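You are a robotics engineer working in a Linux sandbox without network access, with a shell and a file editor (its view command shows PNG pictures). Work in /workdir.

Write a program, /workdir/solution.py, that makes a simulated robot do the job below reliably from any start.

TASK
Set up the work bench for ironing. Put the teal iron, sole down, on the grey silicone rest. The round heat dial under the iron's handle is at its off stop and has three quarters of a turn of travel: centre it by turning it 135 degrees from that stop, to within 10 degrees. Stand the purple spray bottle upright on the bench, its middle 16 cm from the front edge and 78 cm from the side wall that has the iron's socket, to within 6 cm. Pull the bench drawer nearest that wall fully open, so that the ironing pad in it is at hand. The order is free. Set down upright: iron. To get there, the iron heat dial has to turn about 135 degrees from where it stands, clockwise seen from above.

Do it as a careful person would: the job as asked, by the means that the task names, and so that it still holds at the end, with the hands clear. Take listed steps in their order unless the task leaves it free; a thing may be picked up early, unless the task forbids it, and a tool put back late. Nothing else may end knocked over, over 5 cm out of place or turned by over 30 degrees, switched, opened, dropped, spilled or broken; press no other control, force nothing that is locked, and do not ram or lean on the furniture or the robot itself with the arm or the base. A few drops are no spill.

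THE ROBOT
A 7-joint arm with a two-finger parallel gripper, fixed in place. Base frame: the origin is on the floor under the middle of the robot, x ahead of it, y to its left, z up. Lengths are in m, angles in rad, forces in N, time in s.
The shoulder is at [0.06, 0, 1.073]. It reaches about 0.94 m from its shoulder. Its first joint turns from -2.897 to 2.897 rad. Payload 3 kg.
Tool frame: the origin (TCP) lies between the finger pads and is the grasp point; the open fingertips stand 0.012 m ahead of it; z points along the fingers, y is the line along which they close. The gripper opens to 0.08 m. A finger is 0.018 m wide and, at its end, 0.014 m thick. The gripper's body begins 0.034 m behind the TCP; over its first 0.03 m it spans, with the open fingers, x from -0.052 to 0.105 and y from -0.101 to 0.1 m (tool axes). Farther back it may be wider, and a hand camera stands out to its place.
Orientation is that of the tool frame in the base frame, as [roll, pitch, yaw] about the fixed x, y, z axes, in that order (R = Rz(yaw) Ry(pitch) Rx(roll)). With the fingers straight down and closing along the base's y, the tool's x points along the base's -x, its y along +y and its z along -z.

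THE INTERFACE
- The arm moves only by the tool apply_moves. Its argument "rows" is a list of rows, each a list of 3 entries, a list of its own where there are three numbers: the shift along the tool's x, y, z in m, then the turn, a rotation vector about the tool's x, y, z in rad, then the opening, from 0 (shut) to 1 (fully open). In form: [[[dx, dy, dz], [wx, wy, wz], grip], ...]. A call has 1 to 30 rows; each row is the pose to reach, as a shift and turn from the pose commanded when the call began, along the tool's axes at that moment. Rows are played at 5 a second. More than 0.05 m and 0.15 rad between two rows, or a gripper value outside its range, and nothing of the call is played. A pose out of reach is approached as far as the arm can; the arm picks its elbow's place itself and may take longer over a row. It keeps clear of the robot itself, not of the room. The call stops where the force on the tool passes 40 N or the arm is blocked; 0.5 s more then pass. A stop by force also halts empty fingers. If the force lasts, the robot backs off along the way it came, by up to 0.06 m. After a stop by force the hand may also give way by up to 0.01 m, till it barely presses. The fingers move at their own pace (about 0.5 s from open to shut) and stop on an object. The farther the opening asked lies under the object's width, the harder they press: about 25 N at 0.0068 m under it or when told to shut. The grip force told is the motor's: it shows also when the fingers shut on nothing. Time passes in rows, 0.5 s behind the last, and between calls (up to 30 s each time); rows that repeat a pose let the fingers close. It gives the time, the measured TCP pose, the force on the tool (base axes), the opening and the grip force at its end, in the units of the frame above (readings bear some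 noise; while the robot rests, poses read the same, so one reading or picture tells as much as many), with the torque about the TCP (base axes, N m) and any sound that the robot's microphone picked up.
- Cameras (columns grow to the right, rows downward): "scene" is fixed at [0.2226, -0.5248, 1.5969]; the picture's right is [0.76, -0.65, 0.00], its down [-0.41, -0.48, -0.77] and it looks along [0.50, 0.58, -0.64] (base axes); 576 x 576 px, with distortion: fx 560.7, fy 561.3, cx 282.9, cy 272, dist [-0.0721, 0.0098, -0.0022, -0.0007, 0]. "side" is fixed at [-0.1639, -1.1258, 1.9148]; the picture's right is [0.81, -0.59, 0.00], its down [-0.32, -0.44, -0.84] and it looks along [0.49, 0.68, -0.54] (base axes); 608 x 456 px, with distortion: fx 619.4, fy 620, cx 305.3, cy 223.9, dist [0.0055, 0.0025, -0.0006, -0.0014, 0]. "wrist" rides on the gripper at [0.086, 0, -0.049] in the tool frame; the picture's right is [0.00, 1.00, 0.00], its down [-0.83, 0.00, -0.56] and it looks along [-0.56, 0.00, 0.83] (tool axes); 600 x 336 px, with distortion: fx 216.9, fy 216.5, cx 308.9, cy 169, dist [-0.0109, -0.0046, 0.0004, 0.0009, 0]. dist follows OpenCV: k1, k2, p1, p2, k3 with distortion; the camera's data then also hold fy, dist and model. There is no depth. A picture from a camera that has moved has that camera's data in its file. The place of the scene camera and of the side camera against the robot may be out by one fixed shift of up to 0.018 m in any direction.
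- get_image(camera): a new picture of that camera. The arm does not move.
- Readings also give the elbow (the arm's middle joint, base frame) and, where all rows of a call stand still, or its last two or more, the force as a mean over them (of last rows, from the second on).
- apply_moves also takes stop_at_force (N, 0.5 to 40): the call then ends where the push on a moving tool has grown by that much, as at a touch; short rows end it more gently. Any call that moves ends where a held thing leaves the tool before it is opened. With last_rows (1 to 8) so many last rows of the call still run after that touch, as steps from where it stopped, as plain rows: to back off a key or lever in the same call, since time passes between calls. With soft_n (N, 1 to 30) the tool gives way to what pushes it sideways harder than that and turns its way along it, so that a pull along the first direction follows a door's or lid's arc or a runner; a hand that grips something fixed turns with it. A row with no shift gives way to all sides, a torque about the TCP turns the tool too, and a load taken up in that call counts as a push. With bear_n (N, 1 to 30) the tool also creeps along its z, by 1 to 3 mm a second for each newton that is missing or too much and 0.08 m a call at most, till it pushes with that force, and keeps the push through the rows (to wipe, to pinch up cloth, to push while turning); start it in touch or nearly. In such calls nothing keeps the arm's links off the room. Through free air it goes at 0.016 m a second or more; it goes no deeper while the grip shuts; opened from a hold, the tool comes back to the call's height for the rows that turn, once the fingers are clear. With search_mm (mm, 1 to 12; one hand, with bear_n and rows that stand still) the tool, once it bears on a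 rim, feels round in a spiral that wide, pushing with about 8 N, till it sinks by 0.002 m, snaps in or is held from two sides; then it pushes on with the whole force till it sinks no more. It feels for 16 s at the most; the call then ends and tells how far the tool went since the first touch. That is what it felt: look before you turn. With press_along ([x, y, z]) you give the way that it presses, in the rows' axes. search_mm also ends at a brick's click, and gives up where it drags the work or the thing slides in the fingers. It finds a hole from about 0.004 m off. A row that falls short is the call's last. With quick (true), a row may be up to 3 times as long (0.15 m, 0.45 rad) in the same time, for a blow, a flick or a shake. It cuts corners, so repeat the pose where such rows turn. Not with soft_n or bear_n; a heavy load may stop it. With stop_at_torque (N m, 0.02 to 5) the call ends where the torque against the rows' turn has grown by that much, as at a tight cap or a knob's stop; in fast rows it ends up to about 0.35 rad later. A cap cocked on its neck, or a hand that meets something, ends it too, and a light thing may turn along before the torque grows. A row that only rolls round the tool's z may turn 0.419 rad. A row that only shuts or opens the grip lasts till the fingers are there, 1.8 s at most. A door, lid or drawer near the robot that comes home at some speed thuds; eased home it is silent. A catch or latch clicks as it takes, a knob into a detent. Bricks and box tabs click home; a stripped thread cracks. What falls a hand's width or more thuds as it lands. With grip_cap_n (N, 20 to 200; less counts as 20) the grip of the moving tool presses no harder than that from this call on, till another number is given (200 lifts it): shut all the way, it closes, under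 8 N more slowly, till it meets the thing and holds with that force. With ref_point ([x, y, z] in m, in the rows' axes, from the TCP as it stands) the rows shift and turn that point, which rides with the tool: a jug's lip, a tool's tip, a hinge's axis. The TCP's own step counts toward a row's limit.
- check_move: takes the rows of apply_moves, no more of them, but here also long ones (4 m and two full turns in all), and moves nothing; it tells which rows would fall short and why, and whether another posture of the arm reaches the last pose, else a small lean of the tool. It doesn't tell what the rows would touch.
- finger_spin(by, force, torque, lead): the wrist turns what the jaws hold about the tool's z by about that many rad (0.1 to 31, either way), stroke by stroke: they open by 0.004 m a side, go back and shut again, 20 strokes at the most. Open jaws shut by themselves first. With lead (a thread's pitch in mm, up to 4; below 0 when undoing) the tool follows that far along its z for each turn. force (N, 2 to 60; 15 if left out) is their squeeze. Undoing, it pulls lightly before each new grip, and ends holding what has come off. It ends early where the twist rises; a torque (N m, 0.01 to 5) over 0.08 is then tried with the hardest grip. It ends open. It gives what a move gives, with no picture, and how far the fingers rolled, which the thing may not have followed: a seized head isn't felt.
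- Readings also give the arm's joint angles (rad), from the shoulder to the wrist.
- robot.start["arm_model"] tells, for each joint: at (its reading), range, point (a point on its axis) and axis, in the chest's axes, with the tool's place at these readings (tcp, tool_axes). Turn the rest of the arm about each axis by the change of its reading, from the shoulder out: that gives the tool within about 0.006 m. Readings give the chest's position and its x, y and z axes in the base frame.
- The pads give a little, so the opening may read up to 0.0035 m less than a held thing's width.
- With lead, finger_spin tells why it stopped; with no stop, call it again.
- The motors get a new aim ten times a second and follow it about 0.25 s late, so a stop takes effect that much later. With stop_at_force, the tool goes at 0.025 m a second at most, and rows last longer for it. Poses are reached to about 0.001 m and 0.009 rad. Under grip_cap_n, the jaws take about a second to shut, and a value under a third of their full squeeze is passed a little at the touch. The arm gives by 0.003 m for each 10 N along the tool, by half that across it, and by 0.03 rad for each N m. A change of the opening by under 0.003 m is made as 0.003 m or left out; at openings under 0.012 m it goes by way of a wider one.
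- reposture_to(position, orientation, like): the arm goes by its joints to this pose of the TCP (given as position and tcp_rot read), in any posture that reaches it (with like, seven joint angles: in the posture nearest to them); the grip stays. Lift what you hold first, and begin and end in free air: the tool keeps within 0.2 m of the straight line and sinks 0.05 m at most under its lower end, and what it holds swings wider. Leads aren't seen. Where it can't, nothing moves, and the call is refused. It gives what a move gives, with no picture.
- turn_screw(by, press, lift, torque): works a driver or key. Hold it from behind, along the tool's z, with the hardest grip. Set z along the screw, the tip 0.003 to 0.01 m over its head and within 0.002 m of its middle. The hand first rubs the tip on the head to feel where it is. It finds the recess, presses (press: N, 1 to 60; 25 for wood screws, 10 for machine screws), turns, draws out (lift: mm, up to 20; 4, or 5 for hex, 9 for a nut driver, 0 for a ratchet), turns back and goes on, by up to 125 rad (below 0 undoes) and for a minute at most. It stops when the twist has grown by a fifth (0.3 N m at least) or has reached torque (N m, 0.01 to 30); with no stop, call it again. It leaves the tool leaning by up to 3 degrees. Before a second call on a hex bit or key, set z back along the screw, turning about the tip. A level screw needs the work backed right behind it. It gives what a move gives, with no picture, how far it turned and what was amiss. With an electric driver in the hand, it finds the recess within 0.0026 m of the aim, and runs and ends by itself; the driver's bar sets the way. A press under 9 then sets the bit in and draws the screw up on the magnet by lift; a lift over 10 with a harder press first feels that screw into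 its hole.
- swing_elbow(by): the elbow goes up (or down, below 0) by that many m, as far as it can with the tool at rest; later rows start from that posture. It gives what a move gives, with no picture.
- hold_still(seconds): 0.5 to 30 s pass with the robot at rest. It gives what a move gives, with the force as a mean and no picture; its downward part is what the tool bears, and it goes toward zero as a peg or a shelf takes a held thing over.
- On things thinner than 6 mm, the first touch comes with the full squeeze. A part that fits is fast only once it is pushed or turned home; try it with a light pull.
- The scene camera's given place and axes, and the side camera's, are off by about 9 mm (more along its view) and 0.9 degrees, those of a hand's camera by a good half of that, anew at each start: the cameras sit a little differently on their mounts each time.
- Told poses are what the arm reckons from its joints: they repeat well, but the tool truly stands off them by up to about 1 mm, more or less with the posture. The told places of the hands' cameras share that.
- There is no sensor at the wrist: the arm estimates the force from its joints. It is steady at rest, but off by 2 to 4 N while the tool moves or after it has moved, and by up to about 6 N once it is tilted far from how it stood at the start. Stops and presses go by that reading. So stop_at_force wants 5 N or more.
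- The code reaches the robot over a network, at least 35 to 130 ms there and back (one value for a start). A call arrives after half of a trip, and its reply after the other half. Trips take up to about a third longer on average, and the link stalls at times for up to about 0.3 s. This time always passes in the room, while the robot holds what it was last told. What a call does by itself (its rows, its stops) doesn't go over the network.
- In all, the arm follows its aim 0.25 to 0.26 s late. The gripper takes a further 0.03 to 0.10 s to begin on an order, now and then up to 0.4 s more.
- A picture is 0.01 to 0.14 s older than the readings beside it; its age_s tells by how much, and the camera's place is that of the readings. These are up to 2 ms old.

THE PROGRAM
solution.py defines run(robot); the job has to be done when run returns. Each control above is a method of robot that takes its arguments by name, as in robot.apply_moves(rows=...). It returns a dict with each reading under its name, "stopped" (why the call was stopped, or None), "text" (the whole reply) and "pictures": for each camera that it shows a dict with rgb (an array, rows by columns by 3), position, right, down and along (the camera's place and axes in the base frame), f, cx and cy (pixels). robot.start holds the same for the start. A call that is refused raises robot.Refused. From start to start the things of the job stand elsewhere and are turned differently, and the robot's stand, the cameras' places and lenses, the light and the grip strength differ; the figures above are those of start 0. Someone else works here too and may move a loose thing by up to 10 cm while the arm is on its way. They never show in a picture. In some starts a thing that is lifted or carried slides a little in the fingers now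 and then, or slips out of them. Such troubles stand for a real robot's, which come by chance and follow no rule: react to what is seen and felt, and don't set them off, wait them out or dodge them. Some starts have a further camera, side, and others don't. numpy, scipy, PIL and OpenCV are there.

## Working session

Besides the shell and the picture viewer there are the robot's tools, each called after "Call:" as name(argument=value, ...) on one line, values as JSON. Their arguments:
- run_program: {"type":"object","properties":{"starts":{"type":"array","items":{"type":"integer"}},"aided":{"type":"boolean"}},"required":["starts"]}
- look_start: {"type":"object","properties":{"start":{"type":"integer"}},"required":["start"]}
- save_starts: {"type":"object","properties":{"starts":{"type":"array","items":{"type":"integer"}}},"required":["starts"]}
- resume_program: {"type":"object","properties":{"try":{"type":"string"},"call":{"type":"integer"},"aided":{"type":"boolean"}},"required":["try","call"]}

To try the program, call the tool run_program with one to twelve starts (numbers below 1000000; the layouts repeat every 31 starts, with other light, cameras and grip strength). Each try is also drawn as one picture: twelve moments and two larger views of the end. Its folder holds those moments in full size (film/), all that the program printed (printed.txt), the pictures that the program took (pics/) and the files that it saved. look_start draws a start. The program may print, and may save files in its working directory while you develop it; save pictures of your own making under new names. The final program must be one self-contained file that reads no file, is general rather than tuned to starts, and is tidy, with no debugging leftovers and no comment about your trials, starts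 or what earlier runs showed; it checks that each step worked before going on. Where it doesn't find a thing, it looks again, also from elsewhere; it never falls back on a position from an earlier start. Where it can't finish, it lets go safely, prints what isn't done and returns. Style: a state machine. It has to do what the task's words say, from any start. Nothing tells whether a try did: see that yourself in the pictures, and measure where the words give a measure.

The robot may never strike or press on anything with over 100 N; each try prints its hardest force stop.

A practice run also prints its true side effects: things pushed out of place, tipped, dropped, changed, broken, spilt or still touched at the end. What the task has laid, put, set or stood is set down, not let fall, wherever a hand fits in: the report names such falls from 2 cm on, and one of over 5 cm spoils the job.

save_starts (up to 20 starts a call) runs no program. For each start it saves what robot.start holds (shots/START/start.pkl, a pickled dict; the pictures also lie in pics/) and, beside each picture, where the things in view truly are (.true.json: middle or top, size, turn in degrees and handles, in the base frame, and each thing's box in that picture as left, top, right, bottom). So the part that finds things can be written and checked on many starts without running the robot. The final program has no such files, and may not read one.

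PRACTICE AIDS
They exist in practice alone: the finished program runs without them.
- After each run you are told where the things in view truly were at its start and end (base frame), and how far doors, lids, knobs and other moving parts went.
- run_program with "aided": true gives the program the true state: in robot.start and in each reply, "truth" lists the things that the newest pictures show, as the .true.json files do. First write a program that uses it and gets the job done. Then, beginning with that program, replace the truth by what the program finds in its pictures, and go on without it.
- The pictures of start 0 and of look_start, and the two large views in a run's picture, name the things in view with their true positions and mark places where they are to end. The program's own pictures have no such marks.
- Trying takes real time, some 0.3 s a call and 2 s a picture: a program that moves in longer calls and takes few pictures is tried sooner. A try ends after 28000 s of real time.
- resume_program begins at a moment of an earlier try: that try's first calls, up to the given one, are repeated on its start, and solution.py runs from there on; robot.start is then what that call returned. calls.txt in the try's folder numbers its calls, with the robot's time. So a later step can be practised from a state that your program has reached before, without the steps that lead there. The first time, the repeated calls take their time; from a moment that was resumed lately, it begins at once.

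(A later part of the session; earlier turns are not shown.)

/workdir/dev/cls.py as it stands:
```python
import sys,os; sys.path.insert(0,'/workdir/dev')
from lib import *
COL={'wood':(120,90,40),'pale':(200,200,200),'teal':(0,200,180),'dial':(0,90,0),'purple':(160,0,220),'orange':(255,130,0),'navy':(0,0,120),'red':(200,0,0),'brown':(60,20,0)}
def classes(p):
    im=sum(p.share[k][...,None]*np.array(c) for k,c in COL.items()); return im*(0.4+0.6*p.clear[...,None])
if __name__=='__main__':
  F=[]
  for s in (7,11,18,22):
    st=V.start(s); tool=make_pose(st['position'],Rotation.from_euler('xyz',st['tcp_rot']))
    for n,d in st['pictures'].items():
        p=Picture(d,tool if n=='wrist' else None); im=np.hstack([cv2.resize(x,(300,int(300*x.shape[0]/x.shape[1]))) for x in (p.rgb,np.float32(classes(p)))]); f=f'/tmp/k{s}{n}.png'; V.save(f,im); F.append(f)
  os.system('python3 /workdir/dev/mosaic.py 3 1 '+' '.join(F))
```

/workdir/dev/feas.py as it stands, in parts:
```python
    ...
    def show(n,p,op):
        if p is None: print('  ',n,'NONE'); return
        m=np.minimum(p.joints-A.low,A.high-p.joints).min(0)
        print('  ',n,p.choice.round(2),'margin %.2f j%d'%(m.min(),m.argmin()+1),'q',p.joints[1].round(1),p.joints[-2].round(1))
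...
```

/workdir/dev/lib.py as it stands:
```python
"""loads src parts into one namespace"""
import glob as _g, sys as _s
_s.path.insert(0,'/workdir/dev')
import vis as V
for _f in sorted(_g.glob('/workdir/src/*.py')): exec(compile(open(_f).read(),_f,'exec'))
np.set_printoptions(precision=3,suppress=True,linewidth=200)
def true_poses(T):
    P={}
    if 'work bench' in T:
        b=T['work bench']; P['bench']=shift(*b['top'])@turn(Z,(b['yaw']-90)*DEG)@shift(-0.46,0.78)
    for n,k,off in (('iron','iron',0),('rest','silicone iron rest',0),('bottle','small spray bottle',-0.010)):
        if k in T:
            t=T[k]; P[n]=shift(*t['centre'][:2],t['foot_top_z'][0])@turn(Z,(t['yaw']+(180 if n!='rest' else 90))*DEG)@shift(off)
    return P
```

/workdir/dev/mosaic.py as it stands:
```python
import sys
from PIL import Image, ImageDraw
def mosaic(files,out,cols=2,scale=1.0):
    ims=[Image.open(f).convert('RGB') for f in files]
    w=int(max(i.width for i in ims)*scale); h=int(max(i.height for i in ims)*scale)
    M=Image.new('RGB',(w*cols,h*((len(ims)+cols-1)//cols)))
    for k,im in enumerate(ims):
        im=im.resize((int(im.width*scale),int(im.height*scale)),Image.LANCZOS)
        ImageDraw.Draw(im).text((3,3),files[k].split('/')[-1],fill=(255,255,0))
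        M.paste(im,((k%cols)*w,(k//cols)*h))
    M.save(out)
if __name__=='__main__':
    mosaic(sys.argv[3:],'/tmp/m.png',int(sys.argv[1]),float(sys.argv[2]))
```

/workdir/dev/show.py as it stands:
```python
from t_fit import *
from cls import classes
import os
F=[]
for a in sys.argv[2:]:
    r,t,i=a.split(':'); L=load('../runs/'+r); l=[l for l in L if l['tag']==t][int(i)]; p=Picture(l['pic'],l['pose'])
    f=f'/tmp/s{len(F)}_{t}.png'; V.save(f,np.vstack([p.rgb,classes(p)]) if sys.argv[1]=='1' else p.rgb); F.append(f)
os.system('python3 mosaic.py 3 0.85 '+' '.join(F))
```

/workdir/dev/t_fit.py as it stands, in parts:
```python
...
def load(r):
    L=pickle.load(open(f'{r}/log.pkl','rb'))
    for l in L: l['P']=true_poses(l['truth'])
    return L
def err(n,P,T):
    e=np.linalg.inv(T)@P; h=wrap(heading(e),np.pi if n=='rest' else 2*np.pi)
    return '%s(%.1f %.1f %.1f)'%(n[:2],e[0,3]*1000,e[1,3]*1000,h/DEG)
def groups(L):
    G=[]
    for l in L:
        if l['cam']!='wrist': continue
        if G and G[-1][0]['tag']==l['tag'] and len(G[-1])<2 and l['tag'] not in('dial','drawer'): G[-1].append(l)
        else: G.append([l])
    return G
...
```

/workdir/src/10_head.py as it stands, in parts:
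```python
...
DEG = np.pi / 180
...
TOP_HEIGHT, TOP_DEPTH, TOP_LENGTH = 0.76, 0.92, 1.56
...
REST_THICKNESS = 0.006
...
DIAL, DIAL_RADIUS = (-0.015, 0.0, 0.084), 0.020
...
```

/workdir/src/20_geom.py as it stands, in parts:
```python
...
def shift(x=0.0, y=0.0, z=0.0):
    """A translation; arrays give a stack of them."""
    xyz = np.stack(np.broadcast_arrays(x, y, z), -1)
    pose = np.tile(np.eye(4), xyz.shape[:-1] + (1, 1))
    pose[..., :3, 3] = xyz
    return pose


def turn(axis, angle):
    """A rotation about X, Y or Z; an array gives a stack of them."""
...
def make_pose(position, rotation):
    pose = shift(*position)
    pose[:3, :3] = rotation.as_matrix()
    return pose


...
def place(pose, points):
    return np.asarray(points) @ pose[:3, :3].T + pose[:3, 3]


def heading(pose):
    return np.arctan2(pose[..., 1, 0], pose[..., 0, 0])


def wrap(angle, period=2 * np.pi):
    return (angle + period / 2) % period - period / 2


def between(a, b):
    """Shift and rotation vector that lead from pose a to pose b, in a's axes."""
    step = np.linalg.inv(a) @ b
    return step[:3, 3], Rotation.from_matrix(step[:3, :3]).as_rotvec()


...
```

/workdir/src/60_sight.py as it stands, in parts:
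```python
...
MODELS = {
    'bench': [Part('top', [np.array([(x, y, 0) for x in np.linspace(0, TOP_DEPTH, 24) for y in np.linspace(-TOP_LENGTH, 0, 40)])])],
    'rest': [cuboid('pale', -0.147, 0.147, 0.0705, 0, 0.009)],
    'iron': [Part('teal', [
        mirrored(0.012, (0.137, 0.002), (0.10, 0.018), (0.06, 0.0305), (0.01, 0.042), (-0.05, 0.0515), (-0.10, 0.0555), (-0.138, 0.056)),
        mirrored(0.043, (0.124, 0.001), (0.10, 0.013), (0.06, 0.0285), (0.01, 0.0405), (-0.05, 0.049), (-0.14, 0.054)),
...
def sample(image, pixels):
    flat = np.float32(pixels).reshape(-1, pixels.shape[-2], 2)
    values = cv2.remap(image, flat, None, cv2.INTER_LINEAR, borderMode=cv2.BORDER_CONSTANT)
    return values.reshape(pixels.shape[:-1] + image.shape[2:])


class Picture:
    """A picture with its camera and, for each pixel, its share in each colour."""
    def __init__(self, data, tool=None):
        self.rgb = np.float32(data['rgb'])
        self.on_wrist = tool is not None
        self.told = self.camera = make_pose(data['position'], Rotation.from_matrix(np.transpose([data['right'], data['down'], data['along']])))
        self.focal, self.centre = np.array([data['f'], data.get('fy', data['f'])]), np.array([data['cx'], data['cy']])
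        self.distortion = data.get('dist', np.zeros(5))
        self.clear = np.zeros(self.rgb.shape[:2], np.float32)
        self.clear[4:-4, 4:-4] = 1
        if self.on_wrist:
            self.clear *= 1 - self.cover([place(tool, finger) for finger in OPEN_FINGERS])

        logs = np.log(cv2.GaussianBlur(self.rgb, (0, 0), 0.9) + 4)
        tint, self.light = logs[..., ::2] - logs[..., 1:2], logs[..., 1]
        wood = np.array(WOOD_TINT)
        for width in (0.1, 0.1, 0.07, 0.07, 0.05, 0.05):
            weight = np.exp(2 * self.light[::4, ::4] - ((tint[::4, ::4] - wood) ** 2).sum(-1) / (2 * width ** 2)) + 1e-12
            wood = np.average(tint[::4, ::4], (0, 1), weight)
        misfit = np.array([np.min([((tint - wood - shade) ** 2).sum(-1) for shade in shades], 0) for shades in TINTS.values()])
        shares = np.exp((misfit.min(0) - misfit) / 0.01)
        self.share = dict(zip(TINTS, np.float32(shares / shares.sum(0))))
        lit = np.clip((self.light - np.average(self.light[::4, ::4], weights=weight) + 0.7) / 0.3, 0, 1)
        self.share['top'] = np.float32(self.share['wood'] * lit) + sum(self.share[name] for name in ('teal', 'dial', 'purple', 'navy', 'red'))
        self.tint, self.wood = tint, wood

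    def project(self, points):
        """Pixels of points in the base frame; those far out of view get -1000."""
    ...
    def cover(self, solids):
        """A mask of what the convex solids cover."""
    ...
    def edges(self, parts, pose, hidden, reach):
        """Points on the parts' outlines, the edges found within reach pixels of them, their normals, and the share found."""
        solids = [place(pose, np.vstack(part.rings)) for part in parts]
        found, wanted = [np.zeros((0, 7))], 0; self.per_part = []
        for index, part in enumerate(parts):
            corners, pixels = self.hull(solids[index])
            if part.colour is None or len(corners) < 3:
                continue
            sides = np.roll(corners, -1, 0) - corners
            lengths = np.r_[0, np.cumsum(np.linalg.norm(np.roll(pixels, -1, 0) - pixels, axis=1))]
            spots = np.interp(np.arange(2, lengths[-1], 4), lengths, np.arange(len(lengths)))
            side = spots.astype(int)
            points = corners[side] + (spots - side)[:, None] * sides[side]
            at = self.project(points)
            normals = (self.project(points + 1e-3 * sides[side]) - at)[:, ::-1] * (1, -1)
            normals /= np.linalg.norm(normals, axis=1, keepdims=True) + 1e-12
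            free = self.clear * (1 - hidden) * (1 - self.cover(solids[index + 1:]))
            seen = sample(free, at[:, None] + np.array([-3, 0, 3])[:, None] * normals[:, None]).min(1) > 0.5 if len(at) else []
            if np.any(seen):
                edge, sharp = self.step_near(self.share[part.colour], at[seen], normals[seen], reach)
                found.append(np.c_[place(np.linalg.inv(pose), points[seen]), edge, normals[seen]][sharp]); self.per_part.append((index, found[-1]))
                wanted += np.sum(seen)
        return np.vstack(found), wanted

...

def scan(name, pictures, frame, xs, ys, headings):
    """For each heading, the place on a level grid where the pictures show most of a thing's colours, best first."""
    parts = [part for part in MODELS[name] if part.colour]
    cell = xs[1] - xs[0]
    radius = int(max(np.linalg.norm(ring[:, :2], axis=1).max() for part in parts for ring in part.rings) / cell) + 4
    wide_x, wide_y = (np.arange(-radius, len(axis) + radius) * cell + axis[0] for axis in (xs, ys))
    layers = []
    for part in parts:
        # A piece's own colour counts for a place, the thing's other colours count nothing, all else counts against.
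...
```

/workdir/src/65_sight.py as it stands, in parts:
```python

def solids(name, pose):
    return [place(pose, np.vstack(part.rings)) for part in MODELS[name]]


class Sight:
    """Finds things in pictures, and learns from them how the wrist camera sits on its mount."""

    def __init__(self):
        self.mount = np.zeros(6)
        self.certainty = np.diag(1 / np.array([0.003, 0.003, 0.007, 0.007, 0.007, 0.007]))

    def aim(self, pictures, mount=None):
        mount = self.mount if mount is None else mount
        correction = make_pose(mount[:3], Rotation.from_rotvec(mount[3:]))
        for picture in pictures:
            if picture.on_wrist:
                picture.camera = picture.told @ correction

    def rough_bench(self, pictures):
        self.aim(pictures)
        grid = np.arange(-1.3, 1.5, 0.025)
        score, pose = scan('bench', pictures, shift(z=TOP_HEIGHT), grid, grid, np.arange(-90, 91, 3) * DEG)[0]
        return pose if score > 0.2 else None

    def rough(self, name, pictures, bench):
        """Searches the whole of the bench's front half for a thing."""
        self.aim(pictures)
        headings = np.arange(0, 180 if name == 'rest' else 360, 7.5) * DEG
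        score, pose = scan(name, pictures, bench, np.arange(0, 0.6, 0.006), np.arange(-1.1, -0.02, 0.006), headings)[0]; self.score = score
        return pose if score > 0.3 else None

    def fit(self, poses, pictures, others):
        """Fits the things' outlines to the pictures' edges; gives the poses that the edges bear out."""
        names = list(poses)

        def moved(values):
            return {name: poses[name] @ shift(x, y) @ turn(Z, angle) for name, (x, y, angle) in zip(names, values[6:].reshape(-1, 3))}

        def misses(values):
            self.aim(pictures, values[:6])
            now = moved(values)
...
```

View /tmp/m.png

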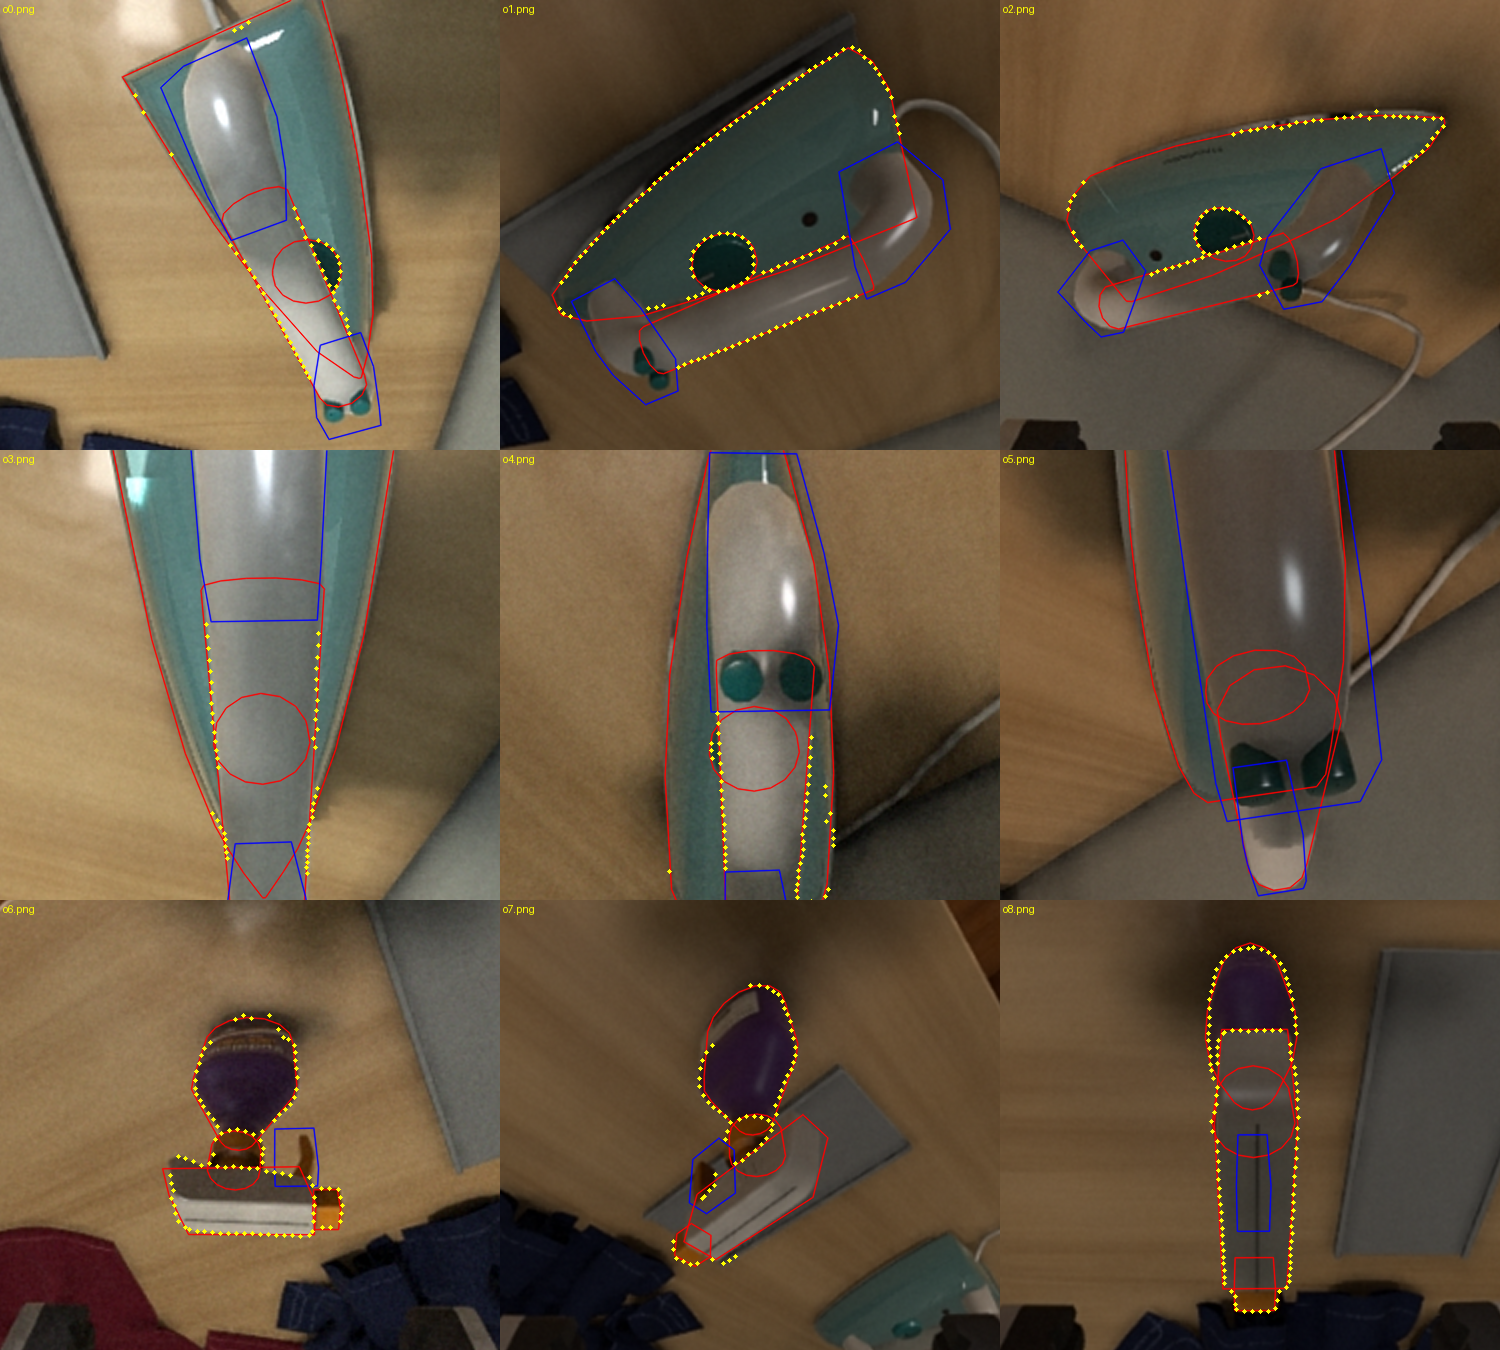

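```bash
cd /workdir && python3 - <<'E'
p='src/60_sight.py'; s=open(p).read()
s=s.replace("; self.per_part.append((index, found[-1]))","").replace("; self.per_part = []","").replace("        self.tint, self.wood = tint, wood\n","")
a=s.index("def scan(")
s=s[:a]+'''def solids(name, pose):
    return [place(pose, np.vstack(part.rings)) for part in MODELS[name]]


def colours(name):
    return {part.colour for part in MODELS[name] if part.colour}


def scan(name, pictures, frame, xs, ys, headings, hidden=()):
    """For each heading, the place on a level grid where the pictures show most of a thing's colours, best first."""
    parts = [part for part in MODELS[name] if part.colour]
    cell = xs[1] - xs[0]
    radius = int(max(np.linalg.norm(ring[:, :2], axis=1).max() for part in parts for ring in part.rings) / cell) + 4
    wide_x, wide_y = (np.arange(-radius, len(axis) + radius) * cell + axis[0] for axis in (xs, ys))
    masks = [picture.clear * (1 - picture.cover(hidden)) for picture in pictures]
    layers = []
    for part in parts:
        # A piece's own colour counts for a place, the thing's other colours count nothing, all else counts against.
        maps = [np.dstack([mask * (picture.share[part.colour] + sum(map(picture.share.get, colours(name))) - 1), mask])
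                for picture, mask in zip(pictures, masks)]
        for ring in part.rings[::len(part.rings) // 5 + 1]:
            grid = place(frame, shift(wide_x, wide_y[:, None], ring[0, Z])[..., :3, 3])
            votes = np.sum([sample(image, picture.project(grid)) for picture, image in zip(pictures, maps)], 0)
            layers.append((ring, np.float32(votes[..., 0] / np.maximum(votes[..., 1], 1))))
    places = []
    for angle in headings:
        score = total = 0
        for ring, votes in layers:
            kernel = np.zeros((2 * radius + 1,) * 2, np.uint8)
            corners = cv2.convexHull(np.int32(16 * (place(turn(Z, angle), ring)[:, :2] / cell + radius)))
            cv2.fillConvexPoly(kernel, corners, 1, shift=4)
            weights, size = kernel / kernel.sum(), np.ptp(ring[:, X])
            if name in ('bench', 'rest'):  # flat things also need a border of another colour
                inner, outer = kernel - cv2.erode(kernel, np.ones((7, 7))), cv2.dilate(kernel, np.ones((7, 7))) - kernel
                weights = (weights + inner / inner.sum() - outer / outer.sum()) / 3
            score, total = score + size * cv2.filter2D(votes, -1, weights)[radius:-radius, radius:-radius], total + size
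        row, column = np.unravel_index(score.argmax(), score.shape)
        places.append((score[row, column] / total, frame @ shift(xs[column], ys[row]) @ turn(Z, angle)))
    return sorted(places, key=lambda pair: -pair[0])


def in_front_of(name, poses):
    """The solids that may hide a thing."""
    return [solid for other in ('iron', 'bottle') if other != name and other in poses and name in ('bench', 'rest')
            for solid in solids(other, poses[other])]
'''
open(p,'w').write(s)
open('src/65_sight.py','w').write('''

Fit = namedtuple('Fit', 'poses support mount certainty')


class Sight:
    """Finds things in pictures, and learns from them how the wrist camera sits on its mount."""

    def __init__(self):
        self.mount = np.zeros(6)
        self.certainty = np.diag(1 / np.array([0.003, 0.003, 0.008, 0.007, 0.007, 0.007]))

    def aim(self, pictures, mount=None):
        mount = self.mount if mount is None else mount
        correction = make_pose(mount[:3], Rotation.from_rotvec(mount[3:]))
        for picture in pictures:
            if picture.on_wrist:
                picture.camera = picture.told @ correction

    def rough_bench(self, pictures):
        self.aim(pictures)
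        grid = np.arange(-1.3, 1.5, 0.025)
        score, pose = scan('bench', pictures, shift(z=TOP_HEIGHT), grid, grid, np.arange(-90, 91, 3) * DEG)[0]
        return pose if score > 0.2 else None

    def guesses(self, name, pictures, known):
        """The likeliest few poses of a thing, anywhere on the bench's front half."""
        self.aim(pictures)
        period = np.pi if name == 'rest' else 2 * np.pi
        places = scan(name, pictures, known['bench'], np.arange(0, 0.6, 0.006), np.arange(-1.1, -0.02, 0.006),
                      np.arange(0, period, 7.5 * DEG), in_front_of(name, known))
        poses = []
        for score, pose in places:
            if score > max(0.15, 0.6 * places[0][0]) and all(abs(wrap(heading(pose) - heading(other), period)) > 0.6 for other in poses):
                poses.append(pose)
        return poses[:3]

    def locate(self, names, pictures, known):
        """The poses of those of the named things that the pictures bear out."""
        poses = {}
        for name in names:
            now = {**known, **poses}
            starts = ([known[name]] if name in known else []) + ([] if name == 'bench' else self.guesses(name, pictures, now))
            fits = [self.fit({name: standing(name, start, now)}, pictures, now) for start in starts]
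            best = max(fits, key=lambda fit: fit.support[name], default=None)
            self.report[name] = [fit.support[name] for fit in fits]
            if best and best.support[name] > 0:
                poses[name] = standing(name, best.poses[name], now)
        if not poses:
            return {}
        fit = self.fit(poses, pictures, known)
        self.mount, self.certainty = fit.mount, fit.certainty
        return fit.poses

    def fit(self, poses, pictures, known):
        """Fits the things' outlines to the pictures' edges. A thing's support is above 0 where enough of them agree."""
        names = list(poses)

        def moved(values):
            return {name: poses[name] @ shift(x, y) @ turn(Z, angle) for name, (x, y, angle) in zip(names, values[6:].reshape(-1, 3))}

        def misses(values):
            self.aim(pictures, values[:6])
            now = moved(values)
            return [((picture.project(place(now[name], edges[:, :3])) - edges[:, 3:5]) * edges[:, 5:]).sum(1)
                    for name, picture, edges, _ in matches]

        def residuals(values, scale):
            # Neighbouring edge points share their errors, so an outline counts as some 16 of them.
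            soft = [miss / (1 + (miss / scale) ** 2) ** 0.4 * 4 / np.sqrt(len(miss) + 16) for miss in misses(values)]
            return np.concatenate(soft + [self.certainty @ (values[:6] - self.mount), values[6:] / 0.1])

        values = np.r_[self.mount, np.zeros(3 * len(names))]
        for reach in (14, 7, 4, 3):
            self.aim(pictures, values[:6])
            now = {**known, **moved(values)}
            matches = [(name, picture, *picture.edges(MODELS[name], now[name], picture.cover(in_front_of(name, now)), reach))
                       for name in names for picture in pictures]
            result = least_squares(residuals, values, args=(reach / 3,), x_scale=0.003, max_nfev=8)
            values = result.x

        support = dict.fromkeys(names, -15)
        for (name, _, _, wanted), miss in zip(matches, misses(values)):
            support[name] += np.sum(np.abs(miss) < 2) - 0.2 * wanted
        spread = np.linalg.inv(result.jac.T @ result.jac)[:6, :6]
        return Fit(moved(values), support, values[:6], np.linalg.cholesky(np.linalg.inv(spread)).T)

    def agreement(self, name, pose, picture, hidden=()):
        """How well a thing's main colour keeps within its outline at this pose and its colours fill it: 1 at best."""
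        self.aim([picture])
        outline, free = picture.cover(solids(name, pose)), picture.clear * (1 - picture.cover(hidden))
        around = cv2.dilate(outline, np.ones((61, 61))) - cv2.dilate(outline, np.ones((7, 7)))
        main = picture.share[MODELS[name][0].colour] > 0.7
        filled = (sum(map(picture.share.get, colours(name))) * outline * free).sum() / ((outline * free).sum() + 1)
        return filled - 2 * (main * around * free).sum() / ((main * (outline + around) * free).sum() + 1)

    def pointer(self, iron, picture):
        """The bearing of the dial's pale line in the iron's frame, counted clockwise from the nose; None if it does not show."""
        self.aim([picture])
        angles = np.arange(360) * DEG
        face = place(iron @ shift(*DIAL), (turn(Z, -angles[:, None]) @ shift(np.linspace(0.011, 0.018, 8)))[..., :3, 3])
        pixels = picture.project(face)
        light = np.percentile(sample(np.float32(picture.light), pixels), 30, axis=1)
        ridge = light - np.maximum(np.roll(light, 12), np.roll(light, -12))
        peak = np.argmax(ridge)
        near = np.arange(-8, 9)
        weights = np.maximum(np.take(ridge, peak + near, mode='wrap'), 0)
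        self.ridge = (ridge[peak], np.max(np.take(ridge, peak + np.arange(20, 340), mode='wrap')))
        return (peak + weights @ near / weights.sum()) * DEG


def standing(name, pose, known):
    """The pose at the height of what it stands on: the bench, or for the iron also the rest."""
    pose = pose.copy()
    pose[Z, 3] = TOP_HEIGHT
    if name == 'iron' and 'rest' in known and (np.abs(between(known['rest'], pose)[0][:2]) < (0.15, 0.08)).all():
        pose[Z, 3] += REST_THICKNESS
    return pose
''')
E
cd dev; cat > t_loc.py <<'E'
from t_fit import *
if __name__=='__main__':
  for r in sys.argv[1:]:
    L=load(r); S=Sight(); print(r); K={}
    for g in groups(L):
        tag=g[0]['tag']; T=g[0]['P']; t=time.time(); S.report={}
        pics=[Picture(l['pic'],l['pose']) for l in g] if not tag.startswith(('lift','over','post','drawer','pre_d')) else None
        if pics is None: continue
        if tag in('pre_bottle','pre_iron'):
            n=tag[4:]; print('  %-10s'%tag,np.round([S.agreement(n,K[n]@shift(*d),pics[0]) for d in((0,0),(0.01,0),(-0.01,0),(0.025,0),(-0.025,0),(0,0.005),(0,0.01),(0,-0.01),(0,0.03))],2)); continue
        if tag in('survey','final'): names=['bench','iron','bottle','rest']
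        elif tag in('bottle','iron','rest'): names=[tag]+(['rest'] if tag=='iron' else [])
        elif tag=='dial': names=['iron']
        else: continue
        if 'bench' not in K: K['bench']=S.rough_bench(pics)
        F=S.locate(names,pics,K); K.update(F); x=''
        if tag=='dial':
            a=S.pointer(K['iron'],pics[0])/DEG; d=g[0]['truth']['iron heat dial']['now']; x='ptr %.1f true %.1f diff %.1f ridge %.2f %.2f'%(a,d,(a-d)%360,*S.ridge)
        print('  %-10s'%tag,*[(err(n,F[n],T[n]) if n in F else 'NO '+n)+str([int(v) for v in S.report[n]]) for n in names],x,'t%.1f'%(time.time()-t) if tag=='survey' else '')
E
(python3 t_loc.py ../runs/009_start6 ../runs/010_start{21,4} > /tmp/a.txt 2>&1 &  python3 t_loc.py ../runs/010_start{0,9,16,29} > /tmp/b.txt 2>&1; wait); cat /tmp/a.txt /tmp/b.txt
```

```text
../runs/009_start6
  survey     be(-3.2 -6.3 0.1)[218] ir(-2.6 0.8 0.1)[10, -26] bo(3.9 -0.1 1.2)[97, 18, 77] re(4.6 0.6 -0.1)[93]  t5.4
  bottle     bo(-0.5 -0.4 -0.2)[109, 110, 47, -17]  
  pre_bottle [ 0.64  0.76 -0.14  0.68 -1.24  0.38 -0.22 -0.11 -1.24]
  bottle     bo(-0.4 -0.7 -0.6)[-55, 108, -33, -32]  
  rest       re(0.3 -1.1 0.1)[179, 180]  
  iron       ir(0.1 1.4 0.3)[49, 49, 8] re(1.2 0.7 0.3)[57, 51]  
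  pre_iron   [ 0.96  0.93  0.98  0.91  0.96  0.92  0.78  0.76 -0.5 ]
  iron       ir(2.0 1.6 0.3)[-49, 54, 0] re(-0.3 -0.7 0.1)[99, 99]  
  dial       ir(0.1 0.1 -0.0)[125, 125, 16, -41] ptr 355.1 true 0.0 diff 355.1 ridge 0.29 0.03 
  dial       ir(0.0 -0.8 -0.0)[126, 126, 7, -36] ptr 43.2 true 46.6 diff 356.6 ridge 0.36 0.02 
  dial       ir(0.0 -0.4 -0.1)[124, 124, 21, -37] ptr 141.7 true 138.1 diff 3.6 ridge 0.39 0.03 
  dial       ir(-0.1 -0.0 -0.1)[130, 130, 28, -24] ptr 127.6 true 125.0 diff 2.6 ridge 0.39 0.02 
  dial       ir(0.1 -0.1 -0.2)[122, 122, 7, -38] ptr 135.3 true 132.1 diff 3.2 ridge 0.40 0.02 
  final      be(-0.7 -2.9 0.1)[183] ir(0.8 2.1 0.6)[31, 31, -13] bo(0.1 -0.4 0.2)[86, 87, 29, 70] re(0.6 -2.2 -0.1)[57, 57]  
../runs/010_start21
  survey     be(-1.8 -0.2 -0.2)[189] ir(-1.3 -2.6 0.5)[15, -23, -36] bo(-1.2 2.2 -1.0)[102, 67, 44] re(4.6 -1.6 -0.4)[100]  t4.5
  bottle     bo(-1.1 -0.0 -0.7)[82, 83, 41, 24]  
  pre_bottle [ 0.79  0.68  0.71 -0.1   0.65  0.59  0.2   0.35 -0.79]
  bottle     bo(-0.7 0.0 0.1)[-50, 103, 40, 19]  
  rest       re(1.6 0.1 -0.0)[177, 177]  
  iron       ir(-0.3 -0.4 0.2)[62, 62, -32, -38] re(2.7 2.7 0.1)[49, 48]  
  pre_iron   [0.97 0.93 1.   0.77 1.   0.98 0.78 0.87 0.31]
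  iron       ir(1.3 0.7 -0.2)[-40, 80, -3] re(1.8 0.7 -0.0)[93, 93]  
  dial       ir(0.3 0.9 0.2)[116, 116, 36, -16] ptr 4.8 true 0.0 diff 4.8 ridge 0.20 0.03 
  dial       ir(0.5 0.0 -0.0)[99, 99, 13, -22] ptr 89.5 true 90.3 diff 359.2 ridge 0.34 0.05 
  dial       ir(0.6 0.3 -0.3)[104, 104, 18, -38] ptr 133.8 true 139.9 diff 353.9 ridge 0.34 0.04 
  dial       ir(-0.2 0.3 -0.2)[97, 99, 25, -39] ptr 118.0 true 121.4 diff 356.6 ridge 0.35 0.02 
  final      be(0.9 -2.7 -0.1)[230] ir(0.9 0.7 -0.9)[25, 25, -15] bo(-0.5 0.4 -1.6)[105, 29, 104, -23] re(2.4 0.3 -0.2)[70, 71]  
../runs/010_start4
  survey     be(4.1 0.8 0.0)[204] ir(-6.0 1.4 -0.1)[9, -17, -34] bo(6.5 -2.1 -1.3)[68, 12, 107] re(-3.2 -4.3 0.0)[98]  t4.9
  bottle     bo(1.1 -0.9 -1.4)[104, 100, 57, 55]  
  pre_bottle [ 0.86  0.82  0.83  0.26  0.77  0.83  0.54  0.45 -0.54]
  bottle     bo(1.8 1.6 -0.3)[-36, 97, 58, 43]  
  rest       re(0.6 -0.1 0.1)[149, 150]  
  iron       ir(-0.2 -1.5 0.3)[44, 44, -27, -45] re(2.1 2.0 0.3)[36, 38]  
  pre_iron   [0.94 0.91 0.97 0.79 0.98 0.96 0.87 0.79 0.07]
  iron       ir(0.5 -0.5 -0.5)[-43, 121, 17] re(1.2 0.8 -0.1)[83, 83]  
  dial       ir(0.5 -0.7 -0.3)[109, 109, 27, -49] ptr 5.4 true 0.0 diff 5.4 ridge 0.26 0.03 
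  dial       ir(0.2 -0.8 0.5)[111, 111, 25, -11] ptr 75.9 true 75.9 diff 360.0 ridge 0.34 0.04 
  dial       ir(0.0 -1.2 0.5)[111, 111, 19, -29] ptr 114.5 true 119.1 diff 355.4 ridge 0.34 0.05 
  dial       ir(-0.5 -0.7 0.6)[122, 122, 33, -19] ptr 127.3 true 131.5 diff 355.8 ridge 0.30 0.06 
  final      be(-0.5 -3.0 0.0)[176] ir(-0.6 0.4 -0.5)[29, 31, -18, -24] bo(0.9 0.8 -3.6)[95, 95, -9, 80] re(2.1 -1.0 0.2)[68, 68]  
../runs/010_start0
  survey     be(8.3 -4.7 -0.1)[210] ir(6.7 3.5 -0.7)[57, 18, -13] bo(5.6 4.2 -0.1)[50, 65, 54] re(-5.6 0.1 0.1)[84]  t5.4
  bottle     bo(0.7 1.2 -0.8)[94, 95, 55]  
  pre_bottle [ 0.87  0.79  0.82  0.31  0.71  0.73  0.43  0.36 -0.94]
  bottle     bo(-0.0 2.5 0.1)[-59, 107, 58]  
  rest       re(1.1 -0.4 0.2)[158, 164]  
  iron       ir(-0.6 0.4 -1.0)[73, 72, 24] re(2.6 -0.2 0.8)[84, 80]  
  pre_iron   [ 0.93  0.93  0.92  0.81  0.92  0.89  0.84  0.89 -0.02]
  iron       ir(0.3 -0.1 0.2)[-67, 31, 5] re(2.1 -1.8 -0.2)[79, 66]  
  dial       ir(0.1 -0.8 0.3)[105, 105, 28, -42] ptr 354.9 true 0.0 diff 354.9 ridge 0.23 0.02 
  dial       ir(0.6 -0.1 -0.8)[127, 127, 45, -17] ptr 58.5 true 60.7 diff 357.8 ridge 0.37 0.01 
  dial       ir(0.5 -0.3 0.1)[131, 132, 28, -36] ptr 126.1 true 123.1 diff 3.0 ridge 0.38 0.03 
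  dial       ir(0.4 -0.2 -0.1)[130, 130, 45, -17] ptr 135.8 true 133.0 diff 2.8 ridge 0.33 0.02 
../runs/010_start9
  survey     be(-0.1 -2.1 -0.0)[232] ir(1.4 2.3 -1.1)[48, 1] bo(2.8 2.1 -0.6)[106, 70, -23] re(-0.1 3.0 0.1)[80]  t4.5
  bottle     bo(1.5 1.8 -0.3)[82, 39, 82, 22]  
  pre_bottle [ 0.77  0.59  0.73 -0.1   0.66  0.64  0.22  0.22 -0.75]
  bottle     bo(0.6 0.9 -0.5)[-57, 106, 55, 27]  
  rest       re(-1.3 1.4 0.3)[200, 199]  
  iron       ir(-1.3 0.6 -1.0)[43, 43, -6] re(-2.6 -1.3 0.5)[55, 55]  
  pre_iron   [ 0.97  0.94  0.98  0.84  0.96  0.9   0.72  0.77 -0.66]
  iron       ir(0.0 0.6 -0.2)[-36, 61, -6, -34] re(-1.0 0.7 0.3)[95, 97]  
  dial       ir(0.5 0.6 -0.0)[128, 129, 32, -35] ptr 353.9 true 0.0 diff 353.9 ridge 0.34 0.02 
  dial       ir(0.2 -0.2 -0.4)[133, 133, 38, -34] ptr 18.1 true 23.4 diff 354.7 ridge 0.35 0.03 
  dial       ir(0.0 0.5 0.2)[135, 135, 35, -36] ptr 120.2 true 117.6 diff 2.6 ridge 0.39 0.03 
  dial       ir(0.3 0.6 -0.0)[130, 131, 42, -36] ptr 136.8 true 132.7 diff 4.1 ridge 0.37 0.02 
  final      be(-10.6 -6.5 0.6)[123] ir(0.5 1.9 0.9)[42, 42, -13] bo(0.7 0.1 -0.3)[90, 54, 95, -19] re(-1.1 1.1 0.1)[60, 60]  
../runs/010_start16
  survey     be(-5.4 -4.3 -0.0)[234] ir(0.4 4.8 -0.2)[38, -9] bo(6.8 -0.8 -0.7)[98, 0, 51] re(6.4 -2.2 -0.3)[100]  t4.3
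  bottle     bo(1.6 0.5 -0.4)[102, 102, 76, 64]  
  pre_bottle [ 0.68  0.63  0.04  0.56 -0.95  0.54  0.23 -0.52 -0.74]
  bottle     bo(2.7 1.7 0.6)[-45, 88, 52, -7]  
  rest       re(2.1 1.6 0.1)[224, 224]  
  iron       ir(-0.9 -0.6 0.2)[48, 49, 2] re(2.0 4.2 -0.0)[78, 78]  
  pre_iron   [0.98 0.97 0.99 0.95 0.97 0.96 0.85 0.71 0.17]
  iron       ir(-1.0 -0.7 0.1)[-55, 93, 23] re(2.5 0.4 -0.2)[88, 88]  
  dial       ir(-1.4 -1.5 -0.3)[127, 127, 15, -13] ptr 354.7 true 0.0 diff 354.7 ridge 0.30 0.02 
  dial       ir(-1.6 -1.1 -0.2)[127, 127, 2, -35] ptr 44.2 true 47.0 diff 357.2 ridge 0.43 0.01 
  dial       ir(-1.2 -1.2 -0.2)[122, 123, 30, -37] ptr 142.1 true 137.8 diff 4.3 ridge 0.31 0.01 
../runs/010_start29
  survey     be(1.6 -4.0 0.2)[208] ir(-1.0 -1.2 0.5)[66, 20, -18] bo(4.3 1.0 -0.2)[93, 61, 6] re(-0.7 -2.0 0.2)[95]  t4.6
  bottle     bo(1.6 1.1 -0.5)[82, 82, 37, 25]  
  pre_bottle [ 0.82  0.74  0.75  0.16  0.67  0.68  0.32  0.38 -0.75]
  bottle     bo(1.7 -1.3 0.1)[-45, 100, 53, -34]  
  rest       re(-0.6 -0.1 0.2)[181, 181]  
  iron       ir(-0.8 0.2 0.4)[69, 70, 6, -53] re(0.4 2.4 0.4)[30, 27, -21]  
  pre_iron   [0.97 0.96 0.98 0.74 0.98 0.95 0.9  0.9  0.67]
  iron       ir(-0.9 1.3 0.3)[-61, 92, 13] re(-0.3 0.7 0.2)[70, 70]  
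  dial       ir(-1.6 1.7 -0.2)[104, 105, 26, -36] ptr 6.1 true 0.0 diff 6.1 ridge 0.24 0.03 
  dial       ir(-1.5 0.8 0.2)[117, 116, 33, -2] ptr 51.2 true 49.5 diff 1.7 ridge 0.30 0.02 
  dial       ir(-1.4 0.2 0.3)[102, 103, 35, -10] ptr 131.2 true 137.8 diff 353.4 ridge 0.31 0.03 
  final      be(0.7 -5.0 0.1)[232] ir(-1.5 1.1 -0.9)[26, 25, -18, -14] bo(1.5 -1.5 -0.3)[89, 39, 88, -8] re(0.8 -0.3 0.1)[65, 65]  
```

```bash
cd /workdir/dev; cat > t_ptr.py <<'E'
from t_fit import *
import lib
M=pickle.load(open('model.pkl','rb'))[1]; D=[]
for r in sorted(M):
    S=Sight(); S.mount=M[r]; S.certainty*=4; S.report={}
    for l in load(r):
        if l['tag']=='dial':
            p=Picture(l['pic'],l['pose']); f=S.fit({'iron':l['P']['iron']},[p],l['P']); S2=Sight(); S2.mount=f.mount; D.append((S2,f.poses['iron'],p,l['truth']['iron heat dial']['now']))
for z in (0.084,0.085,0.0855,0.086,0.087):
  for x in (-0.014,-0.0145,-0.015,-0.0155):
    lib.DIAL=(x,0,z); e=np.array([wrap(S.pointer(T,p)/DEG-d,360) for S,T,p,d in D]); print(z,x,'%.2f %.2f %.2f'%(e.mean(),e.std(),np.abs(e).max()),'ridge',min(S.ridge[0] for S,*_ in D).round(2))
E
python3 t_ptr.py; python3 show.py 1 010_start21:drawer:0 010_start21:pre_drawer:0 010_start21:drawer:1 010_start9:drawer:1 010_start21:post_drawer:0 010_start4:final:1
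```

```text
0.084 -0.014 1.40 4.38 6.61 ridge 0.2
0.084 -0.0145 0.33 4.15 6.32 ridge 0.22
0.084 -0.015 -0.72 4.08 6.34 ridge 0.2
0.084 -0.0155 -1.85 4.12 7.86 ridge 0.22
0.085 -0.014 1.42 2.18 4.14 ridge 0.21
0.085 -0.0145 0.33 1.92 3.58 ridge 0.21
0.085 -0.015 -0.72 1.88 4.04 ridge 0.21
0.085 -0.0155 -1.85 2.06 5.49 ridge 0.21
0.0855 -0.014 1.46 1.37 2.99 ridge 0.21
0.0855 -0.0145 0.36 0.96 2.14 ridge 0.21
0.0855 -0.015 -0.74 0.96 2.85 ridge 0.22
0.0855 -0.0155 -1.86 1.43 4.44 ridge 0.21
0.086 -0.014 1.47 1.31 3.81 ridge 0.21
0.086 -0.0145 0.39 0.94 2.36 ridge 0.21
0.086 -0.015 -0.72 1.01 2.15 ridge 0.22
0.086 -0.0155 -1.83 1.53 4.25 ridge 0.21
0.087 -0.014 1.59 3.19 5.59 ridge 0.22
0.087 -0.0145 0.46 3.05 5.01 ridge 0.2
0.087 -0.015 -0.65 3.12 4.93 ridge 0.22
0.087 -0.0155 -1.78 3.36 6.03 ridge 0.21
```

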